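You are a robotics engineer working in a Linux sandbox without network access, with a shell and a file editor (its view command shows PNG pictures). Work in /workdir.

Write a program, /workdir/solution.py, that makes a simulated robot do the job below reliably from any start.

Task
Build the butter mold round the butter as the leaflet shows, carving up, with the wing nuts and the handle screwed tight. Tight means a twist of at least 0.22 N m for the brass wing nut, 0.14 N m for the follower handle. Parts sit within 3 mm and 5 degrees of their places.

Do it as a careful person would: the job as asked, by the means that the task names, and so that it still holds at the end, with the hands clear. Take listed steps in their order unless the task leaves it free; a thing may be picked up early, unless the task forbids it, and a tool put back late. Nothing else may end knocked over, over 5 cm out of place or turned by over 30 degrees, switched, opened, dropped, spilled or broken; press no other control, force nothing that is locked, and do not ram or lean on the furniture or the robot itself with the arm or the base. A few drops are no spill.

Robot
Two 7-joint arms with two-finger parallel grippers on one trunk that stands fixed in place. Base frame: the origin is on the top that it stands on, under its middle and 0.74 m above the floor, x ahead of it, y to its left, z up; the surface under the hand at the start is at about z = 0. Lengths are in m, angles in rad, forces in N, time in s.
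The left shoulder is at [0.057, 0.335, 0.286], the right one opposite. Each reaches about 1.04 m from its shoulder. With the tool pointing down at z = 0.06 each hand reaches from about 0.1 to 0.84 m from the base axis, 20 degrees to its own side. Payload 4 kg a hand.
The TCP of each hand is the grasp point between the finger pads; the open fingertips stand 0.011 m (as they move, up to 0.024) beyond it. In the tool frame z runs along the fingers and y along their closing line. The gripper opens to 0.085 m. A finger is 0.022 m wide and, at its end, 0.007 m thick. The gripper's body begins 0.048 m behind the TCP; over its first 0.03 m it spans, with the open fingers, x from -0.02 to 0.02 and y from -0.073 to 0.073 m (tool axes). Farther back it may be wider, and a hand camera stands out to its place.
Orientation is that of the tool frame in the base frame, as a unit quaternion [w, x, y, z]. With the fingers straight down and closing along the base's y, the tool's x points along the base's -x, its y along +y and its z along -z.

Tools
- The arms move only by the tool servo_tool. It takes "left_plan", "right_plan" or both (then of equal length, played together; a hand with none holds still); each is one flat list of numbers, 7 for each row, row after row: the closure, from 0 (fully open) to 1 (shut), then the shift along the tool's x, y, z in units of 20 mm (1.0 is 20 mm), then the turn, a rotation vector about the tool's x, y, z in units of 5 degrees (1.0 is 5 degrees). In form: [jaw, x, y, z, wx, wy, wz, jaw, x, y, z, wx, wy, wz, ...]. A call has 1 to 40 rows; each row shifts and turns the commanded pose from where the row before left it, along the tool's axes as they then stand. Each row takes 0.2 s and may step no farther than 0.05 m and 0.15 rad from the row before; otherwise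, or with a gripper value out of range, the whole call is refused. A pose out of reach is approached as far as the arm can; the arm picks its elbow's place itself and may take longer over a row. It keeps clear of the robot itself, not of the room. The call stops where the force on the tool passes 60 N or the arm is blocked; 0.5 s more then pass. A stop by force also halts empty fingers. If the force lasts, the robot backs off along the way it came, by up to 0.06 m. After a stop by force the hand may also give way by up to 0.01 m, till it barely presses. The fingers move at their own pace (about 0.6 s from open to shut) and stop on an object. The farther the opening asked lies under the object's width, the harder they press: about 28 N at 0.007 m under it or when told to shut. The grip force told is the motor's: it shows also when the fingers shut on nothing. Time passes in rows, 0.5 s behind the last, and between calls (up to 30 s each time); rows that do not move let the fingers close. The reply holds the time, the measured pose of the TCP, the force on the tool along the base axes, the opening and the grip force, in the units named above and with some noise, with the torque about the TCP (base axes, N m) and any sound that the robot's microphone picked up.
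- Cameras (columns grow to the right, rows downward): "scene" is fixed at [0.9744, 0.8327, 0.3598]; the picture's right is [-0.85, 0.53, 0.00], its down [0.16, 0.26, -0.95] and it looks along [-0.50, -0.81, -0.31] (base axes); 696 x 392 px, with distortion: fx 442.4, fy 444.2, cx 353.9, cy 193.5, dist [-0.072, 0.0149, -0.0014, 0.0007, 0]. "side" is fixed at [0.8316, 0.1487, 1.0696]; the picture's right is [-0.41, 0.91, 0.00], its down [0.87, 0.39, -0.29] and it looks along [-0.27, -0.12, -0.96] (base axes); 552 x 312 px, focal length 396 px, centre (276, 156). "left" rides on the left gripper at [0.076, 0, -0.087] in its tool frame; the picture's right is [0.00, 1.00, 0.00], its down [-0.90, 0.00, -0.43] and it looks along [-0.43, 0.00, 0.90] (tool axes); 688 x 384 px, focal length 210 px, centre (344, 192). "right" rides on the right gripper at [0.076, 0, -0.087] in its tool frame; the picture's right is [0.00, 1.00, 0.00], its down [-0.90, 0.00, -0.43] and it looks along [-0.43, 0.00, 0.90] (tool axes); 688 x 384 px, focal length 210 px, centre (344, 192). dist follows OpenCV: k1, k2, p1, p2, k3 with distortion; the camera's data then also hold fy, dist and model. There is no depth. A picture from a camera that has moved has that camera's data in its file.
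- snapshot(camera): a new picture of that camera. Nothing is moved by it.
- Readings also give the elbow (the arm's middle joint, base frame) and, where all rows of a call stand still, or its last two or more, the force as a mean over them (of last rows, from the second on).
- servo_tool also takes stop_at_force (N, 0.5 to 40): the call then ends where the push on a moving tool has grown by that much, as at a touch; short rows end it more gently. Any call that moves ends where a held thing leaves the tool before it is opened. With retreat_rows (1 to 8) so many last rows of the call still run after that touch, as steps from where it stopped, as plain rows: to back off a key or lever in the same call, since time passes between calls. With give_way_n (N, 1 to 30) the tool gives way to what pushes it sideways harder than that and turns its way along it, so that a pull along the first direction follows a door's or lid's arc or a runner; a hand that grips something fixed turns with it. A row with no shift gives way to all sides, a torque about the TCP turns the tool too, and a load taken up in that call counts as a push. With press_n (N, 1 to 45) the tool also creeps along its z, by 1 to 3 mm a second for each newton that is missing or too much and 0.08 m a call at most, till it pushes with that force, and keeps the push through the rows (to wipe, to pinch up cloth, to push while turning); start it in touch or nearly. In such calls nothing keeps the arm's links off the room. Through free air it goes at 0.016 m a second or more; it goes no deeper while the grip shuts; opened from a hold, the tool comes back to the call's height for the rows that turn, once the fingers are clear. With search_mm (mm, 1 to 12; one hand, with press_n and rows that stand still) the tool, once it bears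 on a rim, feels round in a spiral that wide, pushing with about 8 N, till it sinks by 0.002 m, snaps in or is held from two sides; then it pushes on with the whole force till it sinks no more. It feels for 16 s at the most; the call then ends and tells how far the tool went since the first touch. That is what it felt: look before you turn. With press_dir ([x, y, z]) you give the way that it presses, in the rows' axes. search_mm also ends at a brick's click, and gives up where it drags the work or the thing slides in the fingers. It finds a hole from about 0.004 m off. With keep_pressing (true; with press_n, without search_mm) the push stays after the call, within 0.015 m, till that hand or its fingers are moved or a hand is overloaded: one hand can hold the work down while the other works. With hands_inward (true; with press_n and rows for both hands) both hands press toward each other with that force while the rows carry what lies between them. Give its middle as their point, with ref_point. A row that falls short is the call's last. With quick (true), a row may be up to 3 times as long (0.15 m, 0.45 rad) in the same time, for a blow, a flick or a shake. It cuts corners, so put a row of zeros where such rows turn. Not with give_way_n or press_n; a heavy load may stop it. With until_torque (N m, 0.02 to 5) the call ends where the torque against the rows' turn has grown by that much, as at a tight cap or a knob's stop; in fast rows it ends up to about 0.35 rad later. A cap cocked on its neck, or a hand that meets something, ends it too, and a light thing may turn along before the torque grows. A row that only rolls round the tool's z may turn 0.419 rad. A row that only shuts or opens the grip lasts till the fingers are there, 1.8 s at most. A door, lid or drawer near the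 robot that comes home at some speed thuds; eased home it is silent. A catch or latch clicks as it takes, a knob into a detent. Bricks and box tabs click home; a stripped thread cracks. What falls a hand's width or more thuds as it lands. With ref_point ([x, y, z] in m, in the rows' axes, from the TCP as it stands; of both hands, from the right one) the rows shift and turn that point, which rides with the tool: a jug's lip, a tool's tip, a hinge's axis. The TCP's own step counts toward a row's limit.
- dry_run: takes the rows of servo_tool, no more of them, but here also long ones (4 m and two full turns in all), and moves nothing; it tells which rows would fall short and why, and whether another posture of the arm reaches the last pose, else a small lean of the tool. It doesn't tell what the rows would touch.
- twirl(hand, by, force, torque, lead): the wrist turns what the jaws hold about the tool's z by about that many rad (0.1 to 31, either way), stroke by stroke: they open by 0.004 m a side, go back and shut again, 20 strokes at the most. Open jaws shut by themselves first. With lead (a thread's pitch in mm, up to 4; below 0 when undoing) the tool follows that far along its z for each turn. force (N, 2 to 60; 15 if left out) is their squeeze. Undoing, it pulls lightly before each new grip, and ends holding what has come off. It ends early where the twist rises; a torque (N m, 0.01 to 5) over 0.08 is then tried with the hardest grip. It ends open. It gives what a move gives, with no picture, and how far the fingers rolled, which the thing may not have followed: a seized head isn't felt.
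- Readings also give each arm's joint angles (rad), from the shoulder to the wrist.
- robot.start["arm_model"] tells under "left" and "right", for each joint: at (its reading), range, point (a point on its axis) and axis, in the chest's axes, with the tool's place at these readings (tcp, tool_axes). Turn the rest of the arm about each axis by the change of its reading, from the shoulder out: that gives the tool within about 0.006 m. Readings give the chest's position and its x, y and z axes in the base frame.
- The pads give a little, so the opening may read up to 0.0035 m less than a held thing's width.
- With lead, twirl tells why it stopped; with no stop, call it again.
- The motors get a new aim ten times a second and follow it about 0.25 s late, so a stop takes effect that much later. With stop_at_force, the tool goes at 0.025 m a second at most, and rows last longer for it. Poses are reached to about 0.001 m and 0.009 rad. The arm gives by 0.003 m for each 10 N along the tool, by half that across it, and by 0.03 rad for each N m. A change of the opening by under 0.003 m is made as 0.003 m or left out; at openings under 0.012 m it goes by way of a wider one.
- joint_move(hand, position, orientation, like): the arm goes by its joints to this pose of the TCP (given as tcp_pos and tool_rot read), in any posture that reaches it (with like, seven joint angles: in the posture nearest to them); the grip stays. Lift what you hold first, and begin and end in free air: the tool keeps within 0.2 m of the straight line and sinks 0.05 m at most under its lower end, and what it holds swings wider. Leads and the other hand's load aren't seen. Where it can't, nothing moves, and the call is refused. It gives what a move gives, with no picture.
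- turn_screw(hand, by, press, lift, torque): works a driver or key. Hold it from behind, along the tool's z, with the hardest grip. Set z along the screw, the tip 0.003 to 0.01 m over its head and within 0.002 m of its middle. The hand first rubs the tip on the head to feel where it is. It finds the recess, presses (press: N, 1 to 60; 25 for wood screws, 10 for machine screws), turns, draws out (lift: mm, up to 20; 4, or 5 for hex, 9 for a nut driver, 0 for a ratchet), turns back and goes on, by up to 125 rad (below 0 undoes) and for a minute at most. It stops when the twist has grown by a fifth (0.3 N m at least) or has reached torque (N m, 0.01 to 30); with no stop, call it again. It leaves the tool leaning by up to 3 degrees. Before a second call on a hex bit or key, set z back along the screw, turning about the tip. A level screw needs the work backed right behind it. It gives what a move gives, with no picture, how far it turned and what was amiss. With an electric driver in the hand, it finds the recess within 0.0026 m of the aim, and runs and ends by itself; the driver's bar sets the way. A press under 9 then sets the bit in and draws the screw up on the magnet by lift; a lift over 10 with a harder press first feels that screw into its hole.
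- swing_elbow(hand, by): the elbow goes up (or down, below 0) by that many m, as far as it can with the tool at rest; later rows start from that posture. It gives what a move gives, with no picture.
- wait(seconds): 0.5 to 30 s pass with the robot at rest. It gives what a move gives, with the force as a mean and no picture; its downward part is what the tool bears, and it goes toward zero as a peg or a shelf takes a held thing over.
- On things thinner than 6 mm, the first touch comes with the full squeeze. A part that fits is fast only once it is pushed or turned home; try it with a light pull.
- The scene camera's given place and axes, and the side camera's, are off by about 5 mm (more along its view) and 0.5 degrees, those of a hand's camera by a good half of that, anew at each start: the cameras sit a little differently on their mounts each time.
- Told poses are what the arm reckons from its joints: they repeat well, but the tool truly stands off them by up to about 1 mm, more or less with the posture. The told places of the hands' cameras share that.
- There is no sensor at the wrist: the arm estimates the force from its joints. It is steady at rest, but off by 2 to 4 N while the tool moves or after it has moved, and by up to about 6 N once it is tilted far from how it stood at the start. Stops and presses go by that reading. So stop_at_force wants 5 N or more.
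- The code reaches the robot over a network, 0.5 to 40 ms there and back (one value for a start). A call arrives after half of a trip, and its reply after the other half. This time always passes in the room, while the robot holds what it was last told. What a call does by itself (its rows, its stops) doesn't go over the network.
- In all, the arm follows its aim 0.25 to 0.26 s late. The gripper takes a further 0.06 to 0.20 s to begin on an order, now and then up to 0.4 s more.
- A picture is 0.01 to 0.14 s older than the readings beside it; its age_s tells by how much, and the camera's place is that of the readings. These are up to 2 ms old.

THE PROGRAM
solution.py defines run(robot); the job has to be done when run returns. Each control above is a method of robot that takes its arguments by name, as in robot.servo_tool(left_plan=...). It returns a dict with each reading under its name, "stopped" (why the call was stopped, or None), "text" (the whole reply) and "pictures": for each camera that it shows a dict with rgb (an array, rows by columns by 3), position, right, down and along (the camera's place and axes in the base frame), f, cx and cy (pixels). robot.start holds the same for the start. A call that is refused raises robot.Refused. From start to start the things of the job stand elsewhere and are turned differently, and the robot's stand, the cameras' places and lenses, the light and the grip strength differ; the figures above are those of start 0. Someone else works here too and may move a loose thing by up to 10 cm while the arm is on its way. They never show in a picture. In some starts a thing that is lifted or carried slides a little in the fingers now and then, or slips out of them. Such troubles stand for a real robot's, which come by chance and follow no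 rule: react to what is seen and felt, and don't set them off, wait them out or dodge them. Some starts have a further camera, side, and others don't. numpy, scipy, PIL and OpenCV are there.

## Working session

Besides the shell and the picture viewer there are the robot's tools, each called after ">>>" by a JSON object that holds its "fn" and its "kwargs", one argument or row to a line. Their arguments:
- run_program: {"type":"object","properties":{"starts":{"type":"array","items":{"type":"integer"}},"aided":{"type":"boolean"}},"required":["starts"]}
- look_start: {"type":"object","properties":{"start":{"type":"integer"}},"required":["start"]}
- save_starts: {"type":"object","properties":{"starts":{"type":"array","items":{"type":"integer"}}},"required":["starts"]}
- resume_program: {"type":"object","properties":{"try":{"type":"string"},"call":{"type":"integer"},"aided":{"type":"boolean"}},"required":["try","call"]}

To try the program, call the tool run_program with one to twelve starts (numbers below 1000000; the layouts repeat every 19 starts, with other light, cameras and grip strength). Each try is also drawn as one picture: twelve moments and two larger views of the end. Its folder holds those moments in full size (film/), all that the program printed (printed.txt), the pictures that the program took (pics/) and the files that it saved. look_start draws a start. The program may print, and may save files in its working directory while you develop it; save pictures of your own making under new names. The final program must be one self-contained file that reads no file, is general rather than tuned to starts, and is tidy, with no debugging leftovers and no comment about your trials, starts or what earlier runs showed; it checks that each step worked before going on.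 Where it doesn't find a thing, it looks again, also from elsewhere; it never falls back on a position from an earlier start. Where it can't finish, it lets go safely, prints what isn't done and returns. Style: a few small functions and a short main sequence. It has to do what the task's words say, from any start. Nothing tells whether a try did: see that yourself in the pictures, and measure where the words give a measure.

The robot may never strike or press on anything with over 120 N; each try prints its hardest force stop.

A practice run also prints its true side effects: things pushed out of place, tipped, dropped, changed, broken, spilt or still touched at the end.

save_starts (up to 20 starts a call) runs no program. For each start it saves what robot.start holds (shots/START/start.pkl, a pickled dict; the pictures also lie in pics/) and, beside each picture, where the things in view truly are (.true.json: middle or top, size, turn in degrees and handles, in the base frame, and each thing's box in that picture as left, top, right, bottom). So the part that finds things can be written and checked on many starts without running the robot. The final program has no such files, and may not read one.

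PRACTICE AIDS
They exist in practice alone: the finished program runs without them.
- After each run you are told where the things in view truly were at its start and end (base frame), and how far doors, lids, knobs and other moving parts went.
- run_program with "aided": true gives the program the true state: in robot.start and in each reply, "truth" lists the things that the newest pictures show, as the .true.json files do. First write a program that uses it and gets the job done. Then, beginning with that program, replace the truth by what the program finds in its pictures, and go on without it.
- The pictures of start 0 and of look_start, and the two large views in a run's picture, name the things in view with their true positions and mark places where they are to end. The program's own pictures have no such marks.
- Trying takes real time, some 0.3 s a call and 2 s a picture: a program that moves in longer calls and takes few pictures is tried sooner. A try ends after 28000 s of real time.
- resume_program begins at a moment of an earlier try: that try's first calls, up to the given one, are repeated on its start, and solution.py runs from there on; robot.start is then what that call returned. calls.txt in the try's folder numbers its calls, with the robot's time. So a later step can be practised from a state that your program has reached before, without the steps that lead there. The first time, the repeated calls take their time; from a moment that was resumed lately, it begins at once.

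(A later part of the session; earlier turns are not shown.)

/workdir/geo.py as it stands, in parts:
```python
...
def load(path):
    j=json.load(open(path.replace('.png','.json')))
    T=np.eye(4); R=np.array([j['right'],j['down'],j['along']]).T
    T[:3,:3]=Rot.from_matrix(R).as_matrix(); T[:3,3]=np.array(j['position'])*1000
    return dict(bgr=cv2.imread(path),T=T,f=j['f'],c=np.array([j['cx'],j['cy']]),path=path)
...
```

```bash
cd /workdir && cat src/c_arm.py
```

```text
# ---------------------------------------------------------------- arms

DOWN = np.diag([-1., 1, -1, 1])
UPPER_ARM, FOREARM, HAND = 421, 314, 309.5
TOUCH = 6


def tool_at(x, y, z, yaw=0., tilt=0.):
    """A tool pose with the fingers down and the camera toward the yaw's -x; a tilt above zero lowers the camera."""
    return frame(x, y, z, yaw, -tilt) @ DOWN


def tool_numbers(pose):
    return np.r_[pose[:3, 3], Rotation.from_matrix((pose @ DOWN)[:3, :3]).as_euler("ZYX", degrees=True)]


def raised(pose, height):
    return frame(z=height) @ pose


def camera_pose(picture):
    pose = frame(*picture["position"] * 1000)
    pose[:3, :3] = Rotation.from_matrix(np.transpose([picture[axis] for axis in ("right", "down", "along")])).as_matrix()
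    return pose


@functools.cache
def hand_shape(opening):
    """The gripper with its camera and the wrist."""
    camera = apply(frame(76, 0, -87, pitch=-25.5), box(-22, 22, -22, 22, -26, 2))
    return Shape([*gripper_pieces(opening), camera, turned([(47, -105), (47, -300)]), box(0, 75, -45, 45, -190, -150)], spacing=4)


class Arm:
    """One arm with its gripper and camera."""

    def __init__(self, robot, side):
        self.robot, self.side, self.sign = robot, side, 1 if side == "left" else -1
        self.shoulder = np.array([57, 335 * self.sign, 286])
        self.reading = robot.start
        self.aim, self.jaw = self.tool, 0.
        self.mount = self.told_mount = inv(self.tool) @ camera_pose(robot.start["pictures"][side])
        self.table_hue = None
        self.held = self.grip = self.in_hand = self.origin = None

    def call(self, control, **arguments):
        try:
            self.reading = getattr(self.robot, control)(**arguments)
        except self.robot.Refused as refusal:
            raise Trouble(f"a move was refused: {refusal}")

    def read(self, name):
        return np.array(self.reading[f"{self.side}_{name}"], float)

    @property
    def tool(self):
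        pose = frame(*self.read("tcp_pos") * 1000)
        pose[:3, :3] = Rotation.from_quat(np.roll(self.read("tool_rot"), -1)).as_matrix()
        return pose

    @property
    def opening(self):
        return float(self.read("grip_width")) * 1000

    @property
    def gripping(self):
        """Whether the fingers press at about the held part's width."""
        return bool(self.held and self.read("finger_force") > 2.5 and abs(self.opening - self.grip.width) < min(5, .6 * self.grip.width))

    def outward(self, pose):
        """The direction from the shoulder to a pose."""
        return heading(pose[:3, 3] - self.shoulder)

    def posture(self, pose):
        """The elbow's place and bend, the wrist's bend and the last joint's angle at a tool pose."""
        fingers = pose[:3, 2]
        span = pose[:3, 3] - HAND * fingers - self.shoulder
        across, length = unit(np.cross(span, fingers)), np.linalg.norm(span)
        cosine = min(1, (UPPER_ARM ** 2 + length ** 2 - FOREARM ** 2) / (2 * UPPER_ARM * length))
        upper = UPPER_ARM * (cosine * unit(span) + np.sqrt(1 - cosine ** 2) * np.cross(unit(span), across))
        roll = heading((-across @ pose[:3, 1], -across @ pose[:3, 0]))
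        return self.shoulder + upper, angle_between(upper, span - upper), angle_between(span - upper, fingers), roll

    def strain(self, pose):
        """Zero for an easy posture; one where a joint nears its end or the elbow swings far out or in."""
        elbow, bend, wrist, roll = self.posture(pose)
        return sum(max(0, (value - easy) / (limit - easy)) ** 2 for value, easy, limit in [
            (elbow[1] * self.sign, 540, 640), (elbow[1] * self.sign, 130, 40), (bend, 120, 140), (bend, 35, 15),
            (wrist, 32, 17), (wrist, 100, 115), (abs(roll), 110, 170)])

    def path(self, goals):
        """Poses a row apart through the goals, turning the way that the last joint allows."""
        poses, last, roll = [], self.aim, self.sign * np.degrees(self.read("joint angles")[6])
        for goal in goals:
            start = tool_numbers(last)
            change = tool_numbers(goal) - start
            change[3] = wrap(change[3])
            roll += wrap(self.outward(goal) - self.outward(last)) - change[3]
            if abs(roll) > 180 and abs(change[3]) > 15:
                change[3], roll = change[3] + roll - wrap(roll), wrap(roll)
            count = int(max(np.linalg.norm(change[:3]) / 40, np.linalg.norm(change[3:]) / 7.5)) + 1
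            poses += [frame(*start + change * (i + 1) / count) @ DOWN for i in range(count)]
            last = goal
        return poses

    def rows(self, poses):
        steps = [to_twist(inv(a) @ b) / (20, 20, 20, 5, 5, 5) for a, b in zip([self.aim] + poses, poses)]
        return {f"{self.side}_plan": [float(number) for step in steps for number in (self.jaw, *step)]}

    def play(self, poses, **options):
        """Runs through the poses; false if the arm was stopped on the way."""
        for first in range(0, len(poses), 40):
            part = poses[first:first + 40]
            self.call("servo_tool", **self.rows(part), **options)
            miss = to_twist(inv(part[-1]) @ self.tool)
            if self.reading["stopped"] or np.linalg.norm(miss[:3]) > 6 or np.linalg.norm(miss[3:]) > 3:
                self.aim = self.tool
                return False
            self.aim = part[-1]
        return True

    def move(self, *goals):
        if not self.play(self.path(goals)):
            raise Trouble(f"the {self.side} arm {self.reading['stopped'] or 'fell short'}")

    def feel_to(self, *goals):
        """Moves till it touches something; returns how far above the goal it ended."""
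        self.play(self.path(goals), stop_at_force=TOUCH)
        return self.tool[2, 3] - goals[-1][2, 3]

    def set_opening(self, opening):
        """The fingers go to this opening with the next move."""
        self.jaw = float(np.clip(1 - opening / 85.3, 0, 1))

    def work_fingers(self, opening):
        self.set_opening(opening)
        self.play([self.aim] * 3)

    def lowest(self, pose):
        """How far the hand, and what it holds, hang below the TCP at a pose."""
        points = np.vstack(hand_shape(0).pieces + ([apply(self.in_hand, self.held.shape.points)] if self.held else []))
        return -(points @ pose[2, :3]).min()

    def travel(self, goal, height):
        """Goes up, over and down, passing with everything above a height."""
        level = height + max(self.lowest(self.aim), self.lowest(goal))
        over = [raised(pose, max(0, level - pose[2, 3])) for pose in (self.aim, goal)]
        self.move(*over, goal)

    def settle(self, goal, point):
        """Comes down on a goal till the point, which rides with the tool, stands true: tiny steps stick."""
        aim = goal
        for _ in range(3):
            self.feel_to(raised(aim, 6), aim)
            miss = to_twist(inv(frame(*point)) @ self.tool @ inv(goal) @ frame(*point))
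            if np.linalg.norm(miss[:2]) < .3 and abs(miss[5]) < .2:
                break
            aim = frame(*point) @ frame(*-miss[:2], yaw=-miss[5]) @ inv(frame(*point)) @ aim

    def look(self):
        self.call("wait", seconds=.5)
        picture = self.robot.snapshot(camera=self.side)["pictures"][self.side]
        tool = self.tool
        tool[:3, :3] = (camera_pose(picture) @ inv(self.told_mount))[:3, :3]
        if self.held:
            self.held.pose = tool @ self.in_hand
        return View(picture, tool, self.opening, self)

    def facing(self, point, distance, yaw, tilt):
        """The tool pose from which the camera looks straight at a point."""
        eye = tool_at(0, 0, 0, yaw, tilt) @ self.told_mount
        return tool_at(*(point - apply(eye, (0, 0, distance))), yaw, tilt)
```

```bash
cd /workdir && cat src/d_bench.py
```

```text
# ---------------------------------------------------------------- knowing where things are

PARTS = {"plate": 1, "butter": 1, "side board": 2, "end board": 2, "yoke": 2, "follower": 1, "handle": 1, "wing nut": 2}
TABLE = (280, 730, -620, 620)
TRAY_FLOOR, ON_SUPPORTS = 4, 12
IN_PLACE = .45
DRAGS = [frame(x, y) for x, y in [(5, 0), (-5, 0), (0, 3), (0, -3)]]


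def around(point, reach):
    return point[0] - reach, point[0] + reach, point[1] - reach, point[1] + reach


class Bench:
    """The arms, the loose things and the mold as far as it is built."""

    def __init__(self, robot):
        self.arms = [Arm(robot, "left"), Arm(robot, "right")]
        self.loose, self.mold, self.faults = [], [], []
        self.surveys = 0

    @property
    def things(self):
        return self.mold + self.loose

    @property
    def base(self):
        return self.mold[0]

    @property
    def headroom(self):
        """The height above which the hands may travel."""
        return 15 + max([STUD_TOP] + [apply(t.pose, t.shape.points)[:, 2].max() for t in self.mold])

    def built(self, kind):
        return [thing for thing in self.mold if thing.kind == kind]

    def arm_for(self, thing):
        return self.arms[int(thing.middle[1] < self.base.middle[1])]

    def floor(self, point):
        """The height of the tray's floor or the table under a point."""
        trays = [thing for thing in self.loose if thing.kind == "tray"]
        return TRAY_FLOOR * any((abs(apply(inv(t.pose), point)) < t.shape.high)[:2].all() for t in trays)

    def clearance(self, shape, pose, ignore):
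        """The gap between a shape at a pose and the table or anything known on it."""
        points = apply(pose, shape.points)
        gaps = [points[:, 2].min()]
        for thing in self.things:
            if thing is not ignore and apart(thing.pose, pose) < 400:
                gaps.append(thing.shape.distance(apply(inv(thing.pose), points)).min())
                gaps.append(shape.distance(apply(inv(pose) @ thing.pose, thing.shape.points)).min())
        return min(gaps)

    def withdraw(self, arm):
        rest = tool_at(480, 450 * arm.sign, 250, 180 - 40 * arm.sign)
        if apart(arm.aim, rest) > 5:
            arm.travel(rest, self.headroom)

    def look_from(self, arm, pose):
        self.withdraw(self.arms[arm is self.arms[0]])
        while self.clearance(hand_shape(85), pose, arm.held) < 25:
            pose = raised(pose, 15)
        arm.travel(pose, self.headroom)
        return arm.look()

    def circle(self, arm, point, distance, turns):
        """Pictures of a point from several sides."""
        middle = arm.outward(frame(*point)) + 180
        return [self.look_from(arm, arm.facing(point, distance, middle + turn, tilt))
                for turn, tilt in zip(turns, itertools.cycle((-20, 8)))]

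    def survey(self):
        """Pictures of the whole table, each time from somewhat other places."""
        dx, dy, yaw = [(0, 0, 180), (30, 70, 215), (10, -50, 145)][self.surveys % 3]
        self.surveys += 1
        views = []
        for arm in self.arms:
            arm.set_opening(85)
            own = [self.look_from(arm, tool_at(x + dx, (y + dy) * arm.sign, 210, yaw, -10))
                   for x, y in [(370, 400), (520, 400), (520, 150), (370, 150)]]
            arm.table_hue = table_hue(own)
            views += own
        return views

    def set_up(self):
        """Finds the base, calibrates both cameras on it, then finds the other things."""
        for _ in range(3):
            views = self.survey()
            self.mold = search("base", views, (330, 700, -250, 250), [], 1)
            if self.mold and all(self.calibrated(arm) for arm in self.arms[::-1]):
                return self.take_stock(views)
        raise Trouble("the base is not to be seen")

    def calibrated(self, arm):
        views = self.circle(arm, apply(self.base.pose, (0, 0, 30)), 255, (-125, -45, 45, 125))
        arm.mount = arm.told_mount
        calibrate(arm, self.base, views)
        log("calibrated", to_twist(inv(arm.told_mount) @ arm.mount), to_twist(self.base.pose), [round(agreement(self.mold, [view], []), 2) for view in views])
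        return all(agreement(self.mold, [view], []) > IN_PLACE for view in views)

    def take_stock(self, views):
        self.loose = []
        for kind, number in {"tray": 2, **PARTS}.items():
            if number > len(self.built(kind)):
                self.loose += search(kind, views, TABLE, self.things, number - len(self.built(kind)))

    def mold_agrees(self, views, nudges=DRAGS):
        """Follows the base, which slides easily, with all that is on it."""
        was = self.base.pose
        shift(self.mold, frame(*was[:2, 3], 0, heading(was[:, 0])) @ inv(was))
        score = refit(self.mold, views, self.things, (2, 2, .3, .02, .02, 2), self.base.pose, nudges)
        log("mold", to_twist(inv(was) @ self.base.pose), score)
        return score > IN_PLACE

    def find_mold(self, arm):
        """Looks for a mold that is no longer where it was."""
        for distance in (330, 400):
            views = self.circle(arm, self.base.middle, distance, (-80, 0, 80))
            moves = [inv(self.base.pose) @ pose for pose in candidates("base", views, around(self.base.middle, 150), [], 6)]
            if self.mold_agrees(views, [move @ frame(yaw=180 * (move[0, 0] < 0)) for move in moves]):
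                return
        raise Trouble("the mold is not to be seen")

    def rest_level(self, thing):
        """Sets a thing's height to that of the surface it rests on, which is known better than it is seen."""
        bottom = apply(thing.pose, thing.shape.points)[:, 2].min()
        level = min((self.floor(thing.middle), ON_SUPPORTS), key=lambda height: abs(height - bottom))
        if abs(level - bottom) < 3.5 and thing.kind != "yoke":
            thing.pose = raised(thing.pose, level - bottom)

    def confirm(self, thing):
        """Looks closely at a loose thing from two sides; false if it is not there."""
        arm = self.arm_for(thing)
        arm.set_opening(85)
        views = self.circle(arm, thing.middle, 130 + .6 * max(thing.shape.high - thing.shape.low), (-55, 55))
        others = [other for other in self.things if other is not thing]
        for found in search(thing.kind, views, around(thing.middle, 30), others, 1, [thing.pose]):
            thing.pose = found.pose
            self.rest_level(thing)
            return agreement([thing], views, others) > .35
        return False

    def find(self, kind):
        """The nearest loose thing of that kind, upright if there is one."""
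        for _ in range(4):
            thing = min((t for t in self.loose if t.kind == kind), default=None,
                        key=lambda t: (not t.upright, apart(t.pose, self.base.pose)))
            if thing and self.confirm(thing):
                return thing
            views = self.survey()
            if not self.mold_agrees(views):
                self.find_mold(self.arms[0])
            self.take_stock(views)
        raise Trouble(f"no {kind} is to be seen")
```

```bash
cd /workdir && cat src/e_steps.py
```

```text
# ---------------------------------------------------------------- picking up

LYING = frame(roll=90)


class Grip:
    """A way to hold a part: the width between the pads, the fingertips' pose in the part's frame,
    and whether they have to feel for the floor first."""

    def __init__(self, width, tips, off_floor=False):
        self.width, self.open, self.off_floor = width, min(width + 12, 85), off_floor
        self.pose = tips @ frame(z=-finger_reach(width))


def grips(kind):
    """The ways to hold an upright part from above, the better ones first."""
    width, tip_height, yaw, offsets = {
        "plate": (56, 3, 0, (25, -25, 35, -35)),
        "butter": (52, 30, 0, (0, 12, -12, 24, -24)),
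        "side board": (12, 73, 0, (0,)),
        "end board": (65, 58, 90, (0,)),
        "yoke": (18, 19, 0, (0,)),
        "wing nut": (4.2, 11, 0, (0,)),
        "follower": (56, 8, 0, (0,)),
        "handle": (32, 31, 0, (0,)),
    }[kind]
    turns = range(0, 360, 30) if kind == "handle" else (0, 180)
    return [Grip(width, tool_at(x, 0, tip_height, yaw + turn)) for x in offsets for turn in turns]


def ease(bench, arm, thing, pose, grip):
    """How much room the hand has round a part at a pose, less the arm's strain."""
    tool = raised(pose @ grip.pose, 5 * grip.off_floor)
    room = min(bench.clearance(hand_shape(round(opening)), tool, thing) for opening in (grip.width, grip.open))
    return min(room, 4) - 4 * arm.strain(tool)


def best(options, merit):
    """The option with the most merit; of equal ones the first."""
    merits = np.array([merit(option) for option in options])
    log("best", len(merits), merits.max(), np.argmax(merits - .01 * np.arange(len(merits))))
    return options[np.argmax(merits - .01 * np.arange(len(merits)))]


def grasp_frame(thing):
    """The part's pose; one that lies is taken as rolled till its x is level, as the pads will roll it."""
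    if thing.upright:
        return thing.pose
    axis = thing.pose[:3, 2]
    rise = np.degrees(np.arcsin(axis[2])) if thing.kind == "handle" else 0
    return frame(*thing.pose[:3, 3], heading(axis) + 90, roll=90 - rise)


def pick(bench, arm, thing, grip):
    """Looks at the part once more from just above, takes it and lifts it."""
    arm.set_opening(max(grip.open, 50))
    view = bench.look_from(arm, raised(grasp_frame(thing) @ grip.pose, 45))
    was = thing.pose
    score = refit([thing], [view], bench.things, freedom(thing) * (.1, .1, .1, 1, 1, .15), frame(*thing.middle))
    log("pick", thing.kind, to_twist(thing.pose), to_twist(inv(was) @ thing.pose), score)
    if score < .35:
        raise Trouble(f"the {thing.kind} is not where it was")
    tool = grasp_frame(thing) @ grip.pose
    arm.set_opening(grip.open)
    arm.move(raised(tool, arm.aim[2, 3] - tool[2, 3]))
    gap = arm.feel_to(raised(tool, 20), raised(tool, -7 * grip.off_floor)) - 7 * grip.off_floor
    log("pick gap", gap, to_twist(inv(tool) @ arm.tool))
    if gap > 3:
        raise Trouble(f"the fingers met something at the {thing.kind}")
    if grip.off_floor:
        tool = arm.tool
        arm.move(raised(tool, 1.5))
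    arm.work_fingers(grip.width - (2.5 if thing.kind == "butter" else 8))
    off = to_twist(inv(arm.tool) @ tool) * (1, 0, not grip.off_floor, 0, 1, 0)
    arm.held, arm.grip, arm.in_hand, arm.origin = thing, grip, from_twist(off) @ inv(grip.pose), thing.pose
    log("width", arm.opening, arm.read("finger_force"))
    if not arm.gripping:
        arm.held = None
        raise Trouble(f"the fingers did not close on the {thing.kind}")
    arm.move(raised(arm.aim, 40))


def refit_held(bench, arm, view):
    """Measures how the part sits in the fingers, where it may have slid or tipped."""
    slides = [frame(z=z, pitch=pitch) for z, pitch in [(0, 0), (5, 0), (10, 0), (0, 7), (0, -7)]]
    axes = view.tool @ frame(z=finger_reach(arm.opening) - 5)
    was = arm.in_hand
    score = refit([arm.held], [view], bench.things, (1, .15, 1, .05, .5, .1), axes, slides)
    arm.in_hand = inv(view.tool) @ arm.held.pose
    log("held", to_twist(inv(axes) @ view.tool @ arm.in_hand @ inv(was) @ inv(view.tool) @ axes), score, arm.opening)


def let_go(arm, opening):
    """Opens the fingers and draws them back along themselves and up."""
    arm.work_fingers(opening)
    if arm.held:
        arm.held.pose, arm.held = arm.tool @ arm.in_hand, None
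    back = arm.aim @ frame(z=-25)
    arm.move(back, raised(back, 35))


# ---------------------------------------------------------------- standing up a part that lies

def lying_tips(along, depth, yaw, tilt=0):
    return inv(LYING) @ tool_at(0, -along, 0, yaw, tilt) @ frame(z=depth)


def raising_grips(kind):
    """Grips from which the hand, by tilting back, can stand the part up; each with the lean left at setting down."""
    if kind == "wing nut":
        return [(Grip(36, inv(LYING) @ tool_at(0, -along, -8, 90, tilt) @ frame(x=-11), off_floor=True), 30 - tilt)
                for tilt, along in [(10, 18), (10, 22), (7, 25)]]
    return [(Grip(32, lying_tips(37, depth, 90, tilt)), lean)
            for depth in (8, 5) for tilt, lean in [(35, 0), (28, 2), (20, 5), (12, 8)]]


def shifting_grips(kind):
    """Grips from straight above on a part that lies: across it, or from end to end."""
    across, lengthwise = {
        "wing nut": ([(36, along, 8) for along in (14, 21, 8)], [(19, 9.5, 5)]),
        "handle": ([(32, 37, 7), (32, 46, 7), (32, 37, 4), (26, 6, 6), (26, -2, 6)], [(53, 26.5, 7), (53, 26.5, 4)]),
    }[kind]
    ways = [*itertools.product(lengthwise, (0, 180), (0, 6, -6)), *itertools.product(across, (90, 270), (0,))]
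    return [Grip(width, lying_tips(along, depth, yaw) @ frame(x), off_floor=depth == 8) for (width, along, depth), yaw, x in ways]


def bare_spots(bench, arm):
    """The barest places where the arm can set things down with its fingers slanted, each with its clutter."""
    view = bench.look_from(arm, tool_at(540, 170 * arm.sign, 190, 180, -10))
    places = [np.array([x, y * arm.sign, 0.]) for x in range(520, 661, 20) for y in range(260, 79, -20)]
    spots = [(clutter(view, place + (0, 0, 2)), frame(*place[:2], bench.floor(place))) for place in places]
    log("spots", np.array([c for c, _ in spots]).reshape(8, -1))
    return sorted(spots, key=lambda spot: round(spot[0], 1))[:20]


def set_right(bench, thing):
    """Stands up a part that lies; where the hand has no room for that, lays it on a bare spot first."""
    if thing.kind not in ("wing nut", "handle"):
        raise Trouble(f"the {thing.kind} has fallen over")
    arm, lying = bench.arm_for(thing), grasp_frame(thing)
    spots = bare_spots(bench, arm)
    grip, lean = best(raising_grips(thing.kind), lambda way: ease(bench, arm, thing, lying, way[0]) - way[1] / 40)
    attitudes = [frame(yaw=90 - turn * arm.sign, roll=lean) for turn in (90, 70)]
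    if ease(bench, arm, thing, lying, grip) < 1:
        grip = best(shifting_grips(thing.kind), lambda grip: ease(bench, arm, thing, lying, grip))
        attitudes = [frame(yaw=turn * arm.sign - heading(lying[:, 2])) @ frame(*-lying[:3, 3]) @ lying for turn in (45, 15, 75)]
    attitudes = [raised(attitude, -apply(attitude, thing.shape.points)[:, 2].min()) for attitude in attitudes]
    _, place = best([(mess, spot @ attitude) for mess, spot in spots for attitude in attitudes],
                    lambda way: ease(bench, arm, thing, raised(way[1], 5), grip) - 8 * way[0])
    log("set down at", _, to_twist(place), tool_numbers(place @ grip.pose), arm.posture(place @ grip.pose))
    pick(bench, arm, thing, grip)
    set_down(bench, arm, place)


def set_down(bench, arm, place):
    """The hand travels with its fingers down and slants only over the place."""
    down = place @ inv(arm.in_hand)
    x, y, z, yaw = tool_numbers(down)[:4]
    arm.travel(tool_at(x, y, z + 70, yaw), bench.headroom)
    arm.move(raised(down, 70), raised(down, 20))
    gap = arm.feel_to(raised(down, -5))
    log("down gap", gap - 5, arm.read("joint angles"), arm.read("elbow"))
    let_go(arm, arm.grip.open + 2)
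    arm.move(tool_at(*raised(arm.aim, 30)[:3, 3], yaw))


def fetch(bench, kind):
    """A loose part of that kind, seen standing upright."""
    for _ in range(5):
        thing = bench.find(kind)
        if thing.upright:
            return thing
        set_right(bench, thing)
    raise Trouble(f"the {kind} does not stay upright")


# ---------------------------------------------------------------- screwing

Thread = collections.namedtuple("Thread", "lead torque stiffness pace")


def turn(arm, axis, thread, begin, end, **options):
    """Turns the tool clockwise, pushing lightly and following the thread; returns the angle reached."""
    angles = np.linspace(begin, end, int(abs(end - begin) / thread.pace) + 2)
    if arm.play([axis @ frame(z=2.5 + thread.lead * angle / 360, yaw=angle) for angle in angles], **options):
        return end
    return begin + wrap(to_twist(inv(axis) @ arm.aim)[5] - begin - 90) + 90


def held_torque(arm, count):
    """The twist that the fingers hold: the reading is off anew after each move, so it is taken after several."""
    readings = []
    for _ in range(count):
        arm.play([arm.aim @ frame(yaw=-2), arm.aim])
        readings.append(arm.read("torque")[2])
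    log("   torque", np.array(readings), np.mean(readings), arm.opening)
    return np.mean(readings)


def tighten(arm, axis, thread, angle):
    """Goes on by small turns from where the twist seemed to rise; returns the angle, and whether it is tight."""
    torque = thread.torque
    while angle < 240:
        angle = turn(arm, axis, thread, angle, angle + min(20, 3 + max(0, thread.torque - torque) / thread.stiffness))
        torque = held_torque(arm, 4)
        if torque > thread.torque - .04:
            torque = (torque + 2 * held_torque(arm, 8)) / 3
        log("   at", angle, torque)
        if torque > thread.torque or torque < .1:
            break
    return angle, torque > thread.torque


def screw_tight(arm, thread):
    """Half turn by half turn, opening wide enough in between to pass a nut's wings; false if it does not come tight."""
    axis, angle = arm.aim, 0
    for stroke in range(22):
        arm.work_fingers(0)
        if not arm.gripping:
            raise Trouble(f"the {arm.held.kind} came off its stud")
        while angle < 180:
            angle = turn(arm, axis, thread, angle, 180, until_torque=.2)
            log("stroke", stroke, angle, arm.tool[:3, 3] - axis[:3, 3], arm.read("force"), arm.read("torque"), arm.opening)
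            if angle < 180:
                angle, tight = tighten(arm, axis, thread, angle)
                if tight:
                    return True
        arm.set_opening(50)
        axis = axis @ frame(z=thread.lead / 2)
        arm.play([axis @ frame(yaw=back) for back in (angle, *np.linspace(angle, angle - 180, 9))])
        arm.aim, angle = raised(arm.aim, .7 * (arm.tool[2, 3] - arm.aim[2, 3])), angle - 180
    return False


# ---------------------------------------------------------------- adding a part to the mold

class Step(typing.NamedTuple):
    """A part's seat on its holder, and the heights above it at which the part enters and at which lowering ends."""
    kind: str
    seat: np.ndarray
    entry: float
    stop: float = 0
    thread: Thread = None
    holder: str = "base"


NUT_THREAD = Thread(lead=1, torque=.32, stiffness=.006, pace=23)
HANDLE_THREAD = Thread(lead=2, torque=.22, stiffness=.012, pace=12)
LEAFLET = [
    Step("plate", frame(z=30), 7),
    Step("butter", frame(z=42), 6),
    Step("side board", frame(0, -35, 16), 14, 8.5),
    Step("side board", frame(0, 35, 16, 180), 14, 8.5),
    Step("end board", frame(66.7, 0, 30, 90), 70, 15),
    Step("end board", frame(-66.7, 0, 30, 90), 70, 15),
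    Step("yoke", frame(STUD_X, 0, 84, 90), 24),
    Step("yoke", frame(-STUD_X, 0, 84, 90), 24),
    Step("wing nut", frame(STUD_X, 0, 116), 8, 5.2, NUT_THREAD),
    Step("wing nut", frame(-STUD_X, 0, 116), 8, 5.2, NUT_THREAD),
    Step("follower", frame(z=94), 6),
    Step("handle", frame(z=16), 10, 7.2, HANDLE_THREAD, "follower"),
]


def seat_of(bench, step):
    return bench.built(step.holder)[0].pose @ step.seat


def plan(bench, arm, thing, step):
    """The grip, and the step with its seat turned, that suit the hand at both ends."""
    seat = seat_of(bench, step)
    if step.thread:
        grip = best(grips(thing.kind), lambda grip: ease(bench, arm, thing, thing.pose, grip))
        turn = arm.posture(seat @ grip.pose)[3] + 110
    else:
        turns = (0,) if thing.kind == "side board" else (0, 180)
        grip, turn = best(list(itertools.product(grips(thing.kind), turns)),
                          lambda way: ease(bench, arm, thing, thing.pose, way[0])
                          + ease(bench, arm, thing, seat @ frame(z=step.stop, yaw=way[1]), way[0]))
    return grip, step._replace(seat=step.seat @ frame(yaw=turn))


def measure(bench, arm):
    """Measures the held part and the mold in one picture; false if the mold is not there."""
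    view = arm.look()
    refit_held(bench, arm, view)
    return bench.mold_agrees([view])


def hover(bench, arm, step):
    """Brings the held part to just over its seat."""
    for _ in range(3):
        over = raised(seat_of(bench, step), step.entry + 12) @ inv(arm.in_hand)
        height = max(0, bench.headroom + arm.lowest(over) - over[2, 3])
        arm.travel(raised(over, height), bench.headroom)
        if not measure(bench, arm):
            bench.find_mold(arm)
            continue
        over = raised(seat_of(bench, step), step.entry + 12) @ inv(arm.in_hand)
        if height < 20 or arm.feel_to(raised(over, height), over) < 3 and measure(bench, arm):
            return
    raise Trouble(f"the way to the {step.kind}'s seat is not clear")


def lower(arm, seat, entry, stop):
    """Lowers the held part into a seat, feeling for the way in if it lands on an edge; false if it stays stuck."""
    tool = seat @ inv(arm.in_hand)
    bottom = min(tool[2, 3], (seat @ arm.grip.pose)[2, 3]) + stop - 2
    arm.settle(raised(tool, entry + 3), apply(seat, (0, 0, entry + 3)))
    for searches in range(3):
        if searches:
            arm.play([arm.aim] * 2, press_n=8, search_mm=3)
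            arm.aim = arm.tool
            log("searched", to_twist(inv(tool) @ arm.tool))
        arm.feel_to(raised(arm.aim, min(0, bottom - arm.aim[2, 3])))
        log("lowered", arm.tool[2, 3] - tool[2, 3], stop, arm.read("force"))
        if not arm.gripping:
            raise Trouble(f"the {arm.held.kind} slipped out")
        if arm.tool[2, 3] - tool[2, 3] < stop + min(3, .6 * (entry - stop)):
            return True
    return False


def sits(bench, thing, step, views):
    """Whether the pictures show the part within 3 mm and 5 degrees of its seat."""
    seat = seat_of(bench, step)
    if step.thread:
        seat = seat @ frame(yaw=heading(inv(seat) @ thing.pose[:, 0]))
    thing.pose = seat
    score = refit([thing], views, bench.things, (1, 1, .15, .1, .1, 1), seat)
    off = to_twist(inv(seat) @ thing.pose)
    log("sits", thing.kind, off, score)
    return score > .3 and np.linalg.norm(off[:3]) < 3 and np.linalg.norm(off[3:5 if step.thread else 6]) < 5


def pressed_home(bench, arm, step):
    """Presses on a board that has slid the last of its way by itself; true if its top is where it belongs."""
    opening = arm.grip.width / 4
    x, y, _, yaw = tool_numbers(seat_of(bench, step) @ arm.grip.pose)[:4]
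    top = tool_at(x, y, WALL_TOP + finger_reach(opening), yaw)
    arm.work_fingers(opening)
    gap = arm.feel_to(raised(top, 15), raised(top, -4)) - 4
    log("pressed", gap)
    arm.move(raised(arm.aim, 10))
    let_go(arm, 50)
    return gap < 2.5


def seated(bench, arm, thing, step):
    """Checks a part that was just let go, looking again from round about if in doubt."""
    for again in (False, True):
        views = bench.circle(arm, thing.middle, 230, (-90, 0, 90)) if again else [arm.look()]
        if bench.mold_agrees(views) and sits(bench, thing, step, views):
            if thing.kind != "plate" or any(carving_shows(view, thing) for view in views):
                return True
    return False


def add_part(bench, step):
    thing = fetch(bench, step.kind)
    arm = bench.arm_for(thing)
    grip, step = plan(bench, arm, thing, step)
    pick(bench, arm, thing, grip)
    for _ in range(3):
        hover(bench, arm, step)
        if lower(arm, seat_of(bench, step), step.entry, step.stop):
            break
    else:
        raise Trouble(f"the {step.kind} does not go in")
    tight = step.thread and screw_tight(arm, step.thread)
    let_go(arm, 50 if step.thread else grip.open)
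    in_place = ("board" not in step.kind or pressed_home(bench, arm, step)) and seated(bench, arm, thing, step)
    if not (in_place or tight):
        raise Trouble(f"the {step.kind} is not in its seat")
    if step.thread and not (in_place and tight):
        bench.faults.append(f"the {step.kind} is not {'seen in its seat' if tight else 'tight'}")
    if step.kind in ("plate", "side board", "end board"):
        thing.pose = seat_of(bench, step)
    bench.loose.remove(thing)
    bench.mold.append(thing)


def free_hands(bench):
    """Puts back what a hand still holds, and lifts the hands."""
    for arm in bench.arms:
        if arm.gripping:
            arm.travel(raised(arm.origin, 30) @ inv(arm.in_hand), bench.headroom)
            lower(arm, arm.origin, 15, 0)
        if arm.held or arm.aim[2, 3] < bench.headroom:
            let_go(arm, max(arm.opening, arm.grip.open if arm.grip else 0))


def do(bench, step):
    for _ in range(5):
        try:
            return add_part(bench, step)
        except Trouble as trouble:
            print(f"Setback: {trouble}.")
            log("SETBACK", trouble)
            free_hands(bench)
    raise Trouble(f"the {step.kind} could not be added")


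def run(robot):
    bench, to_do = Bench(robot), list(LEAFLET)
    try:
        bench.set_up()
        while to_do:
            do(bench, to_do[0])
            to_do.pop(0)
    except Trouble as trouble:
        bench.faults.append(f"{trouble}; still to add: {', '.join(step.kind for step in to_do)}")
    for arm in bench.arms:
        bench.withdraw(arm)
    print("Not done: " + "; ".join(bench.faults) + "." if bench.faults else "The mold is built and screwed tight.")
```

```bash
cd /workdir && cat mk.py dev.py 2>/dev/null || cat src/dev.py; cat lg.py; cat dv.py; cat mont.py; ls runs | tail -20; nproc; tail -40 solution.py
```

```text
"""mk.py [run step] [LAST=n] [extra.py]: dev build; with run+step embeds that state for resume_program."""
import sys,subprocess,base64,zlib,pickle
args=sys.argv[1:];extra=[a for a in args if a.endswith('.py')];sets=[a for a in args if '=' in a];pos=[a for a in args if a not in extra+sets]
subprocess.run([sys.executable,'build.py','dev.py']+extra)
with open('solution.py','a') as f:
    for s in sets: f.write('\n'+s+'\n')
    if pos:
        raw=open(f'runs/{pos[0]}/state{pos[1]}.pkl','rb').read()
        f.write('\nRESUME=%r\n'%base64.b64encode(zlib.compress(raw)));print('resume at call',pickle.loads(raw)[1]['n'])
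import py_compile;py_compile.compile('solution.py',doraise=True)
# ---------------------------------------------------------------- DEV ONLY
import pickle, base64, traceback, zlib
np.set_printoptions(precision=2, suppress=True, linewidth=220)
_N = [0, 0]; _VIEWS = []; _B = [None]
def log(*a):
    with open("log.txt", "a") as f:
        print(_N[0], '%d' % _N[1], *[round(float(x), 2) if isinstance(x, (float, np.floating)) else x for x in a], file=f)
class _Robot:
    def __init__(s, r): s.r = r; s.start = r.start; s.Refused = r.Refused
    def __getattr__(s, name):
        def f(**k):
            out = getattr(s.r, name)(**k); _N[0] += 1; _N[1] = out.get('t', _N[1])
            side = k.get("hand") or ("left" if "left_plan" in k else "right" if "right_plan" in k else None)
            with open("calls.log", "a") as fh:
                print(_N[0], name, {a: (len(b) // 7 if "plan" in a else b) for a, b in k.items()}, file=fh, end=" ")
                if side and side + "_tcp_pos" in out:
                    print("p", np.array(out[side + "_tcp_pos"]) * 1000, "F", out[side + "_force"], "T", out[side + "_torque"], "w", round(out[side + "_grip_width"] * 1000, 1), out[side + "_finger_force"],
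                          "q7", out[side + "_joint angles"][6], "STOP " + str(out["stopped"]) if out["stopped"] else "", file=fh, end="")
                print(file=fh)
            with open("texts.log", "a") as fh: print("==", _N[0], name, "\n", out.get("text"), file=fh)
            return out
        return f
def _state(b):
    return dict(n=_N[0], arms=[{k: v for k, v in vars(a).items() if k not in ("robot", "reading", "held", "grip")} | {"held": b.things.index(a.held) if a.held else None} for a in b.arms],
                loose=[dict(vars(t)) for t in b.loose], mold=[dict(vars(t)) for t in b.mold], rest={k: v for k, v in vars(b).items() if k not in ("arms", "loose", "mold")})
def _thing(d):
    t = Thing(d["kind"], d["pose"]); vars(t).update(d); return t
def _restore(b, st):
    b.loose, b.mold = [list(map(_thing, st[k])) for k in ("loose", "mold")]; vars(b).update(st["rest"]); _N[0] = st["n"]
    for a, d in zip(b.arms, st["arms"]):
        vars(a).update(d); a.held = None if d["held"] is None else b.things[d["held"]]
_look = Arm.look
def _logged_look(self):
    v = _look(self)
    pic = dict(v.picture); pic["rgb"] = cv2.imencode(".png", pic["rgb"])[1]
    with open("views.pkl", "ab") as f: pickle.dump(dict(n=_N[0], side=self.side, picture=pic, tool=v.tool, opening=self.opening, state=_state(_B[0])), f)
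    return v
Arm.look = _logged_look
RESUME = None
def run(robot):
    robot = _Robot(robot)
    if "pictures" not in robot.start or "left" not in robot.start["pictures"] or RESUME:
        robot.start = dict(robot.start); robot.start["pictures"] = {s: dict(position=np.zeros(3), right=[1, 0, 0], down=[0, 1, 0], along=[0, 0, 1]) for s in ("left", "right")}
        if "left_tcp_pos" not in robot.start: robot.start.update({k: v for k, v in robot.r.wait(seconds=.5).items() if k != "pictures"}); extra = 1
        else: extra = 0
    bench = _B[0] = Bench(robot); first = 0
    if RESUME:
        first, st = pickle.loads(zlib.decompress(base64.b64decode(RESUME))); _restore(bench, st); _N[0] += extra
    STEPS = [lambda b: b.set_up()] + [lambda b, s=s: do(b, s) for s in LEAFLET]
    try:
        for i in range(first, min(len(STEPS), LAST)):
            log("STEP", i); pickle.dump((i, _state(bench)), open(f"state{i}.pkl", "wb"))
            STEPS[i](bench)
        log("STEP", i + 1); pickle.dump((i + 1, _state(bench)), open(f"state{i + 1}.pkl", "wb"))
    except Exception as e:
        log(traceback.format_exc()); print("FAILED", repr(e))
    if LAST > 12:
        for arm in bench.arms: bench.withdraw(arm)
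    print(bench.faults)
LAST = 99
import sys,re
run=sys.argv[1];a=int(sys.argv[2]) if len(sys.argv)>2 else 0;b=int(sys.argv[3]) if len(sys.argv)>3 else 1e9
skip=sys.argv[4].split(',') if len(sys.argv)>4 else ['trials']
for l in open(f'runs/{run}/log.txt'):
    m=re.match(r'(\d+) (\d+) ',l)
    if m and a<=int(m[1])<=b and not any(k in l for k in skip): print(re.sub(r' +',' ',l).replace('[ ','[').replace('np.float64','').rstrip()[:190])
import pickle,cv2,numpy as np
from core import *
from mont import mont
from ds import draw
np.set_printoptions(precision=2,suppress=True,linewidth=200)
class Cam: pass
def thing(d):
    t=Thing(d['kind'],d['pose']);vars(t).update(d);return t
def views(run):
    out={}
    with open(f'runs/{run}/views.pkl','rb') as f:
        while True:
            try: e=pickle.load(f)
            except EOFError: break
            st=e['state'];c=Cam();vars(c).update(st['arms'][e['side']=='right'])
            pic=e['picture'];pic['rgb']=cv2.imdecode(pic['rgb'],1)
            v=View(pic,e['tool'],e['opening'],c);v.mold=[thing(d) for d in st['mold']];v.loose=[thing(d) for d in st['loose']];v.things=v.mold+v.loose
            v.held=None if c.held is None else v.things[c.held];v.side=e['side'];v.n=e['n'];v.opening=e['opening'];out[e['n']]=v
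    return out
def raw(v,scale=1,box=None):
    im=v.picture['rgb'][...,::-1]
    if box: im=im[box[1]:box[3],box[0]:box[2]]
    return cv2.resize(im,None,fx=scale,fy=scale,interpolation=cv2.INTER_CUBIC)
import cv2,numpy as np,glob,sys
def mont(ims,cols,out='v/a.png',scale=1,labels=None):
    ims=[cv2.resize(i,None,fx=scale,fy=scale,interpolation=cv2.INTER_CUBIC if scale>1 else cv2.INTER_AREA) if scale!=1 else i.copy() for i in ims]
    if labels:
        for i,l in zip(ims,labels): cv2.putText(i,str(l),(4,16),0,.55,(0,255,255),2)
    h=max(i.shape[0] for i in ims); w=max(i.shape[1] for i in ims)
    ims=[np.pad(i,((0,h-i.shape[0]),(0,w-i.shape[1]),(0,0))) for i in ims]
    while len(ims)%cols: ims.append(ims[0]*0)
    cv2.imwrite(out,np.vstack([np.hstack(ims[i:i+cols]) for i in range(0,len(ims),cols)]))
007_start2
007_start3
007_start4
007_start5
007_start6
007_start7
007_start8
007_start9
008_start1
009_start1
010_start1
011_start1
012_start1
013_start1
014_start1
015_start1
016_start1
017_start18
017_start9
018_start18
2
import numpy as np, pickle
def run(robot):
    out=[]
    def go(rows,tag,**k):
        r=robot.servo_tool(left_plan=[float(x) for row in rows for x in row],**k);out.append((tag,r["left_joint angles"],r["left_torque"],r["left_force"]))
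    go([[1,0,0,0,0,0,-4.5]]*11,"pre")
    for rep in range(2):
        for i in range(36): go([[1,0,0,0,0,0,.8]],"f%d"%rep)
        go([[1,0,0,0,0,0,-3.6]]*8,"back")
    for i in range(20): go([[1,0,0,0,0,0,-.4],[1,0,0,0,0,0,.4]],"wig2")
    for i in range(20): go([[1,0,0,0,0,0,-2],[1,0,0,0,0,0,2]],"wig10")
    for i in range(20): go([[1,0,0,0,0,0,.2]],"f1deg")
    for i in range(10): go([[1,0,0,.1*(-1)**i,0,0,0]],"z")
    pickle.dump(out,open("noise.pkl","wb"))
```

```bash
cd /workdir && python -c "
import pickle, numpy as np
np.set_printoptions(precision=3, suppress=True, linewidth=200)
d=pickle.load(open('runs/018_start18/noise.pkl','rb'))
tags=[]
for t,*_ in d:
    if t not in tags: tags.append(t)
for t in tags:
    T=np.array([x[2] for x in d if x[0]==t]);F=np.array([x[3] for x in d if x[0]==t]);Q=np.array([x[1] for x in d if x[0]==t])
    print(t,len(T),'mean',T.mean(0),'sd',T.std(0),'F',F.mean(0),F.std(0))
    print('  tz',T[:,2])
    z=T[:,2]-T[:,2].mean()
    print('  ac',[round(float((z[k:]*z[:-k]).mean()/z.var()),2) for k in (1,2,3,4)])
    A=np.c_[T[:,:2],F,np.ones(len(T))]
    c=np.linalg.lstsq(A,T[:,2],rcond=None)[0]
    print('  reg',c,(T[:,2]-A@c).std())
"

```

```text
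pre 1 mean [ 0.03  0.03 -0.1 ] sd [0. 0. 0.] F [-0.2  0.4 -0.6] [0. 0. 0.]
  tz [-0.1]
  ac [nan, nan, nan, nan]
  reg [-0.002 -0.002  0.013 -0.026  0.038 -0.064] 0.0
f0 36 mean [-0.034 -0.175 -0.072] sd [0.105 0.101 0.075] F [-0.492  0.628  0.278] [0.485 0.666 0.7  ]
  tz [-0.16 -0.04 -0.01  0.01 -0.07 -0.11 -0.13 -0.13 -0.17 -0.09 -0.07 -0.04 -0.21 -0.17 -0.05  0.01 -0.18 -0.06 -0.08  0.06 -0.07 -0.02 -0.12 -0.02 -0.07 -0.06 -0.05 -0.17 -0.08  0.08 -0.03 -0.13  0.05
 -0.01  0.03 -0.22]
  ac [0.02, -0.12, -0.19, 0.35]
  reg [ 0.163 -0.108 -0.01   0.046 -0.006 -0.117] 0.06995120755279827
back 2 mean [-0.02  -0.225 -0.095] sd [0.1   0.055 0.035] F [-0.55  1.   -0.5 ] [0.45 0.4  0.4 ]
  tz [-0.13 -0.06]
  ac [-1.0, nan, nan, nan]
  reg [-0.009  0.016  0.071 -0.01  -0.014 -0.049] 2.0816681711721685e-17
f1 36 mean [-0.108 -0.186 -0.081] sd [0.12  0.104 0.077] F [-0.708  0.8   -0.297] [0.497 0.574 0.658]
  tz [-0.1  -0.06  0.1   0.07 -0.13 -0.02 -0.07 -0.1  -0.07 -0.02  0.04 -0.01 -0.15 -0.03 -0.05  0.   -0.02 -0.12 -0.15 -0.05 -0.23  0.01 -0.11 -0.08 -0.07 -0.13 -0.13 -0.21 -0.19 -0.14 -0.1  -0.11 -0.23
 -0.15 -0.09 -0.01]
  ac [0.29, 0.17, 0.1, 0.1]
  reg [-0.134 -0.282  0.044  0.029 -0.022 -0.146] 0.06802455758741752
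wig2 20 mean [-0.055 -0.255 -0.05 ] sd [0.096 0.099 0.068] F [-0.805  0.515  0.11 ] [0.439 0.528 0.557]
  tz [ 0.03  0.01  0.01  0.04 -0.12 -0.15 -0.14 -0.08 -0.07 -0.16 -0.14 -0.12 -0.03  0.05 -0.03 -0.05 -0.01 -0.06  0.    0.03]
  ac [0.58, 0.18, 0.02, -0.13]
  reg [ 0.202 -0.052  0.009 -0.05  -0.026 -0.016] 0.053564578598156234
wig10 20 mean [-0.074 -0.12  -0.049] sd [0.104 0.087 0.079] F [-0.44   0.825 -0.12 ] [0.567 0.479 0.704]
  tz [-0.13  0.02 -0.01 -0.06 -0.03 -0.14 -0.04 -0.09 -0.01 -0.05 -0.11 -0.08  0.13  0.08 -0.18  0.    0.04 -0.13 -0.16 -0.03]
  ac [-0.07, -0.53, 0.18, 0.29]
  reg [ 0.027  0.559 -0.075  0.017  0.005 -0.026] 0.07085463812716604
f1deg 20 mean [-0.115 -0.151 -0.081] sd [0.06  0.072 0.055] F [-0.69   1.18  -0.035] [0.226 0.306 0.332]
  tz [-0.03 -0.13 -0.09 -0.1  -0.08 -0.11  0.02 -0.08 -0.05  0.04 -0.04 -0.02 -0.11 -0.15 -0.11 -0.14 -0.11 -0.13 -0.16 -0.03]
  ac [0.24, 0.3, 0.21, -0.2]
  reg [-0.402  0.162 -0.015 -0.071  0.025 -0.028] 0.04531179366165647
z 10 mean [-0.064 -0.17  -0.01 ] sd [0.111 0.035 0.06 ] F [-0.72  0.68  0.68] [0.16  0.252 0.392]
  tz [ 0.08 -0.01 -0.04  0.06 -0.01 -0.11 -0.03  0.04  0.02 -0.1 ]
  ac [-0.07, -0.69, 0.27, 0.61]
  reg [-0.319 -0.423  0.057 -0.145  0.016  0.027] 0.05448970068889771<string>:13: RuntimeWarning: Mean of empty slice.
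numpy/_core/_methods.py:144: RuntimeWarning: invalid value encountered in scalar divide
  ret = ret.dtype.type(ret / rcount)
```

```bash
cd /workdir && python -c "
import pickle, numpy as np
np.set_printoptions(precision=3, suppress=True, linewidth=200)
d=pickle.load(open('runs/018_start18/noise.pkl','rb'))
for t,step in (('f0',4),('f1',4),('f1deg',1),('wig2',0),('wig10',0)):
    Q=np.array([x[1] for x in d if x[0]==t]);T=np.array([x[2] for x in d if x[0]==t])
    r=Q[:,6]-np.radians(step)*np.arange(len(Q))*np.sign(Q[-1,6]-Q[0,6])
    print(t,(r-r.mean())*1000,r.std()*1000, np.corrcoef(r,T[:,2])[0,1]); print(np.ptp(Q,axis=0))
"
grep -n "STEP" runs/017_start18/log.txt; python lg.py 017_start18 290 460 trials,found | head -120
```

```text
f0 [ 213.008  202.195  190.382  172.569  165.756  152.942  141.129  125.316  109.503   95.69    91.877   77.063   61.25    48.437   32.624   18.811   20.998    1.184  -10.629  -22.442  -37.255  -54.068
  -66.881  -64.695  -78.508  -92.321 -103.134 -116.947 -127.761 -131.574 -143.387 -155.2   -164.013 -174.826 -183.64  -193.453] 122.67094894927962 -0.19759866030444598
[0.246 0.321 0.671 0.014 0.405 0.248 2.037]
f1 [ 212.036  206.223  189.41   176.597  166.783  153.97   135.157  130.344  115.531  100.718   85.904   83.091   69.278   51.465   35.652   23.838   16.025    4.212   -7.601  -23.414  -39.227  -45.041
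  -58.854  -70.667  -83.48   -97.293 -111.106 -115.92  -126.733 -137.546 -149.359 -161.172 -164.985 -176.799 -185.612 -201.425] 124.75321458167222 0.4850394440910389
[0.216 0.326 0.647 0.012 0.403 0.259 2.03 ]
f1deg [ 29.156  25.703  21.25   18.796  15.343  11.89   13.437   8.983   6.53    3.077  -0.377  -5.83   -9.283 -10.737 -14.19  -17.643 -21.096 -24.55  -28.003 -22.456] 17.45009797601549 0.3290551213523275
[0.004 0.066 0.078 0.003 0.06  0.063 0.28 ]
wig2 [ 5.45 -1.55 -0.55 -3.55 -5.55 -3.55  3.45  3.45  5.45  1.45 -1.55 -0.55 -3.55  5.45  1.45  1.45 -0.55 -1.55 -3.55 -1.55] 3.247691487810999 0.09610119794003426
[0.004 0.013 0.012 0.006 0.008 0.012 0.011]
wig10 [ 0.3  2.3  5.3 -4.7  3.3 -4.7 -1.7  0.3 -4.7 -1.7  5.3 -1.7 -1.7  2.3  2.3 -4.7  2.3  0.3 -3.7  5.3] 3.3926390907374775 0.10365777243125159
[0.004 0.014 0.012 0.005 0.01  0.014 0.01 ]
1:0 0 STEP 0
19:51 87 STEP 1
40:77 162 STEP 2
60:105 210 STEP 3
81:137 263 STEP 4
102:169 314 STEP 5
123:199 362 STEP 6
144:229 411 STEP 7
160:254 455 STEP 8
176:278 497 STEP 9
262:511 799 STEP 10
350:    STEPS[i](bench)
353:    STEPS = [lambda b: b.set_up()] + [lambda b, s=s: do(b, s) for s in LEAFLET]
290 520 width 4.0 34.9
294 528 held [-0.19 -0.01 -0.12 0. -0.01 -0. ] 0.11 4.0
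294 528 mold [0.22 0.35 -0.37 -0.01 0. 0.04] 0.6
298 535 lowered 5.79 5.2 [0.3 1.1 0.1]
300 537 stroke 0 7.35 [-0.2 0. 0. ] [-0.3 0.8 1.2] [-0.06 -0.06 -0.26] 4.0
305 541 torque [-0.01 0.04 0. 0. ] 0.01 4.0
305 541 at 10.35 0.01
306 544 stroke 0 180 [1. 1.5 -0.3] [0.6 6.3 9.8] [0.01 -0.07 -0.05] 4.0
309 552 stroke 1 180 [0.4 0.8 -0.7] [-0.8 4.1 6.4] [-0.18 -0.28 -0.06] 4.0
312 558 stroke 2 9.51 [-0.29 -0.4 -0.9 ] [0. 2.2 0. ] [-0.28 -0.23 -0.06] 4.0
317 562 torque [-0.14 -0.04 -0.07 -0.12] -0.09 4.0
317 562 at 12.51 -0.09
318 564 stroke 2 80.0 [-0.69 0.5 -1.2 ] [-0.6 0.9 0.3] [-0.1 -0.24 0. ] 4.0
323 569 torque [0.08 0.02 -0.01 -0.08] 0.0 4.0
323 569 at 83.0 0.0
324 571 stroke 2 180 [0.51 0.7 -1.5 ] [-0.2 3.5 5.7] [0.02 -0.34 -0.03] 4.0
327 578 stroke 3 50.35 [-0.89 0.3 -0.5 ] [-0.3 0.8 -0.2] [0.05 -0.01 -0.02] 4.0
332 582 torque [0.15 0.12 -0.01 0.01] 0.07 4.0
332 582 at 53.35 0.07
333 584 stroke 3 180 [0.41 0.6 -0.7 ] [-1.6 4.3 5.4] [0.2 -0.43 0. ] 4.0
336 590 stroke 4 15.4 [-0.39 -0.2 -0.6 ] [-2. 1. -0.3] [-0.23 -0.12 0.03] 4.0
341 595 torque [-0.01 -0.1 -0.15 -0.19] -0.11 4.0
341 595 at 18.4 -0.11
342 597 stroke 4 70.12 [-0.59 0.2 -0.7 ] [-0.2 1.4 -0.1] [-0.14 -0.11 -0.08] 4.0
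347 601 torque [-0.14 -0.15 -0.13 0.05] -0.09 4.0
347 601 at 73.12 -0.09
348 603 stroke 4 180 [0.21 0.4 -1. ] [-0.6 2.3 4.6] [0.21 -0.38 -0.1 ] 4.0
351 611 stroke 5 180 [0.62 0.8 -0.9 ] [0.2 3.4 4.7] [-0.04 -0.13 0.01] 4.0
354 618 stroke 6 180 [0.62 1. -1.2 ] [-2.2 5. 5.3] [0.09 -0.34 0.08] 4.0
357 628 stroke 7 176.69 [0.72 1.31 -1.3 ] [-0.3 1.3 0. ] [-0.16 -0.2 -0.09] 4.0
362 632 torque [0.06 -0.06 0.02 -0.03] -0.0 4.0
362 632 at 179.69 -0.0
363 633 stroke 7 180 [0.82 1.11 -1.3 ] [1.2 4.5 5.4] [-0.07 -0.28 -0.11] 4.0
366 640 stroke 8 180 [0.32 0.71 -0. ] [-2.9 5.5 8. ] [-0.02 -0.27 0.04] 4.0
369 649 stroke 9 180 [0.53 1.31 -0.8 ] [-1.8 4.9 7.8] [0.11 -0.29 0.03] 4.0
372 658 stroke 10 180 [0.63 1.31 -1.4 ] [-2.2 4.6 5.6] [-0.13 -0.36 -0.11] 4.0
375 665 stroke 11 180 [0.83 1.31 -0.8 ] [-0.8 3. 7.1] [0.09 -0.23 0.1 ] 4.0
378 671 stroke 12 6.07 [-0.06 -0.49 -0.7 ] [-0.4 2.1 1.2] [-0.21 -0.37 -0.18] 4.0
383 675 torque [0.07 0.06 0.07 0.06] 0.07 4.0
383 675 at 9.07 0.07
384 677 stroke 12 27.69 [-0.46 -0.09 -0.7 ] [0.4 1.9 0.8] [-0.22 -0.09 -0.22] 4.0
389 681 torque [0.19 0.12 0.06 0.04] 0.1 4.0
389 681 at 30.69 0.1
394 686 torque [0.18 0.27 0.33 0.17] 0.24 4.0
394 686 at 50.69 0.24
399 690 torque [0.5 0.41 0.35 0.33] 0.4 4.5
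407 698 torque [0.35 0.24 0.25 0.19 0.21 0.2 0.17 0.17] 0.22 4.0
407 698 at 67.44 0.28
412 702 torque [0.61 0.47 0.46 0.41] 0.49 4.5
420 709 torque [0.28 0.15 0.27 0.26 0.17 0.17 0.27 0.24] 0.23 4.0
420 709 at 76.96 0.31
425 714 torque [0.56 0.42 0.37 0.39] 0.44 4.5
433 721 torque [0.29 0.2 0.28 0.29 0.28 0.18 0.12 0.16] 0.23 4.0
433 721 at 81.07 0.29
438 726 torque [0.07 0.21 0.05 -0.02] 0.08 4.0
438 726 at 88.24 0.08
439 727 stroke 12 88.82 [0.44 -0.79 -1.9 ] [-0.3 -0.8 -0.2] [-0.08 -0.36 -0.34] 4.5
444 731 torque [0.17 0.16 0.12 0.08] 0.13 4.0
444 731 at 91.82 0.13
449 736 torque [0.25 0.11 -0.02 0.07] 0.1 4.0
449 736 at 111.82 0.1
454 740 torque [0.27 0.31 0.21 0.27] 0.27 4.5
454 740 at 131.82 0.27
459 745 torque [0.38 0.33 0.28 0.28] 0.32 4.0
```

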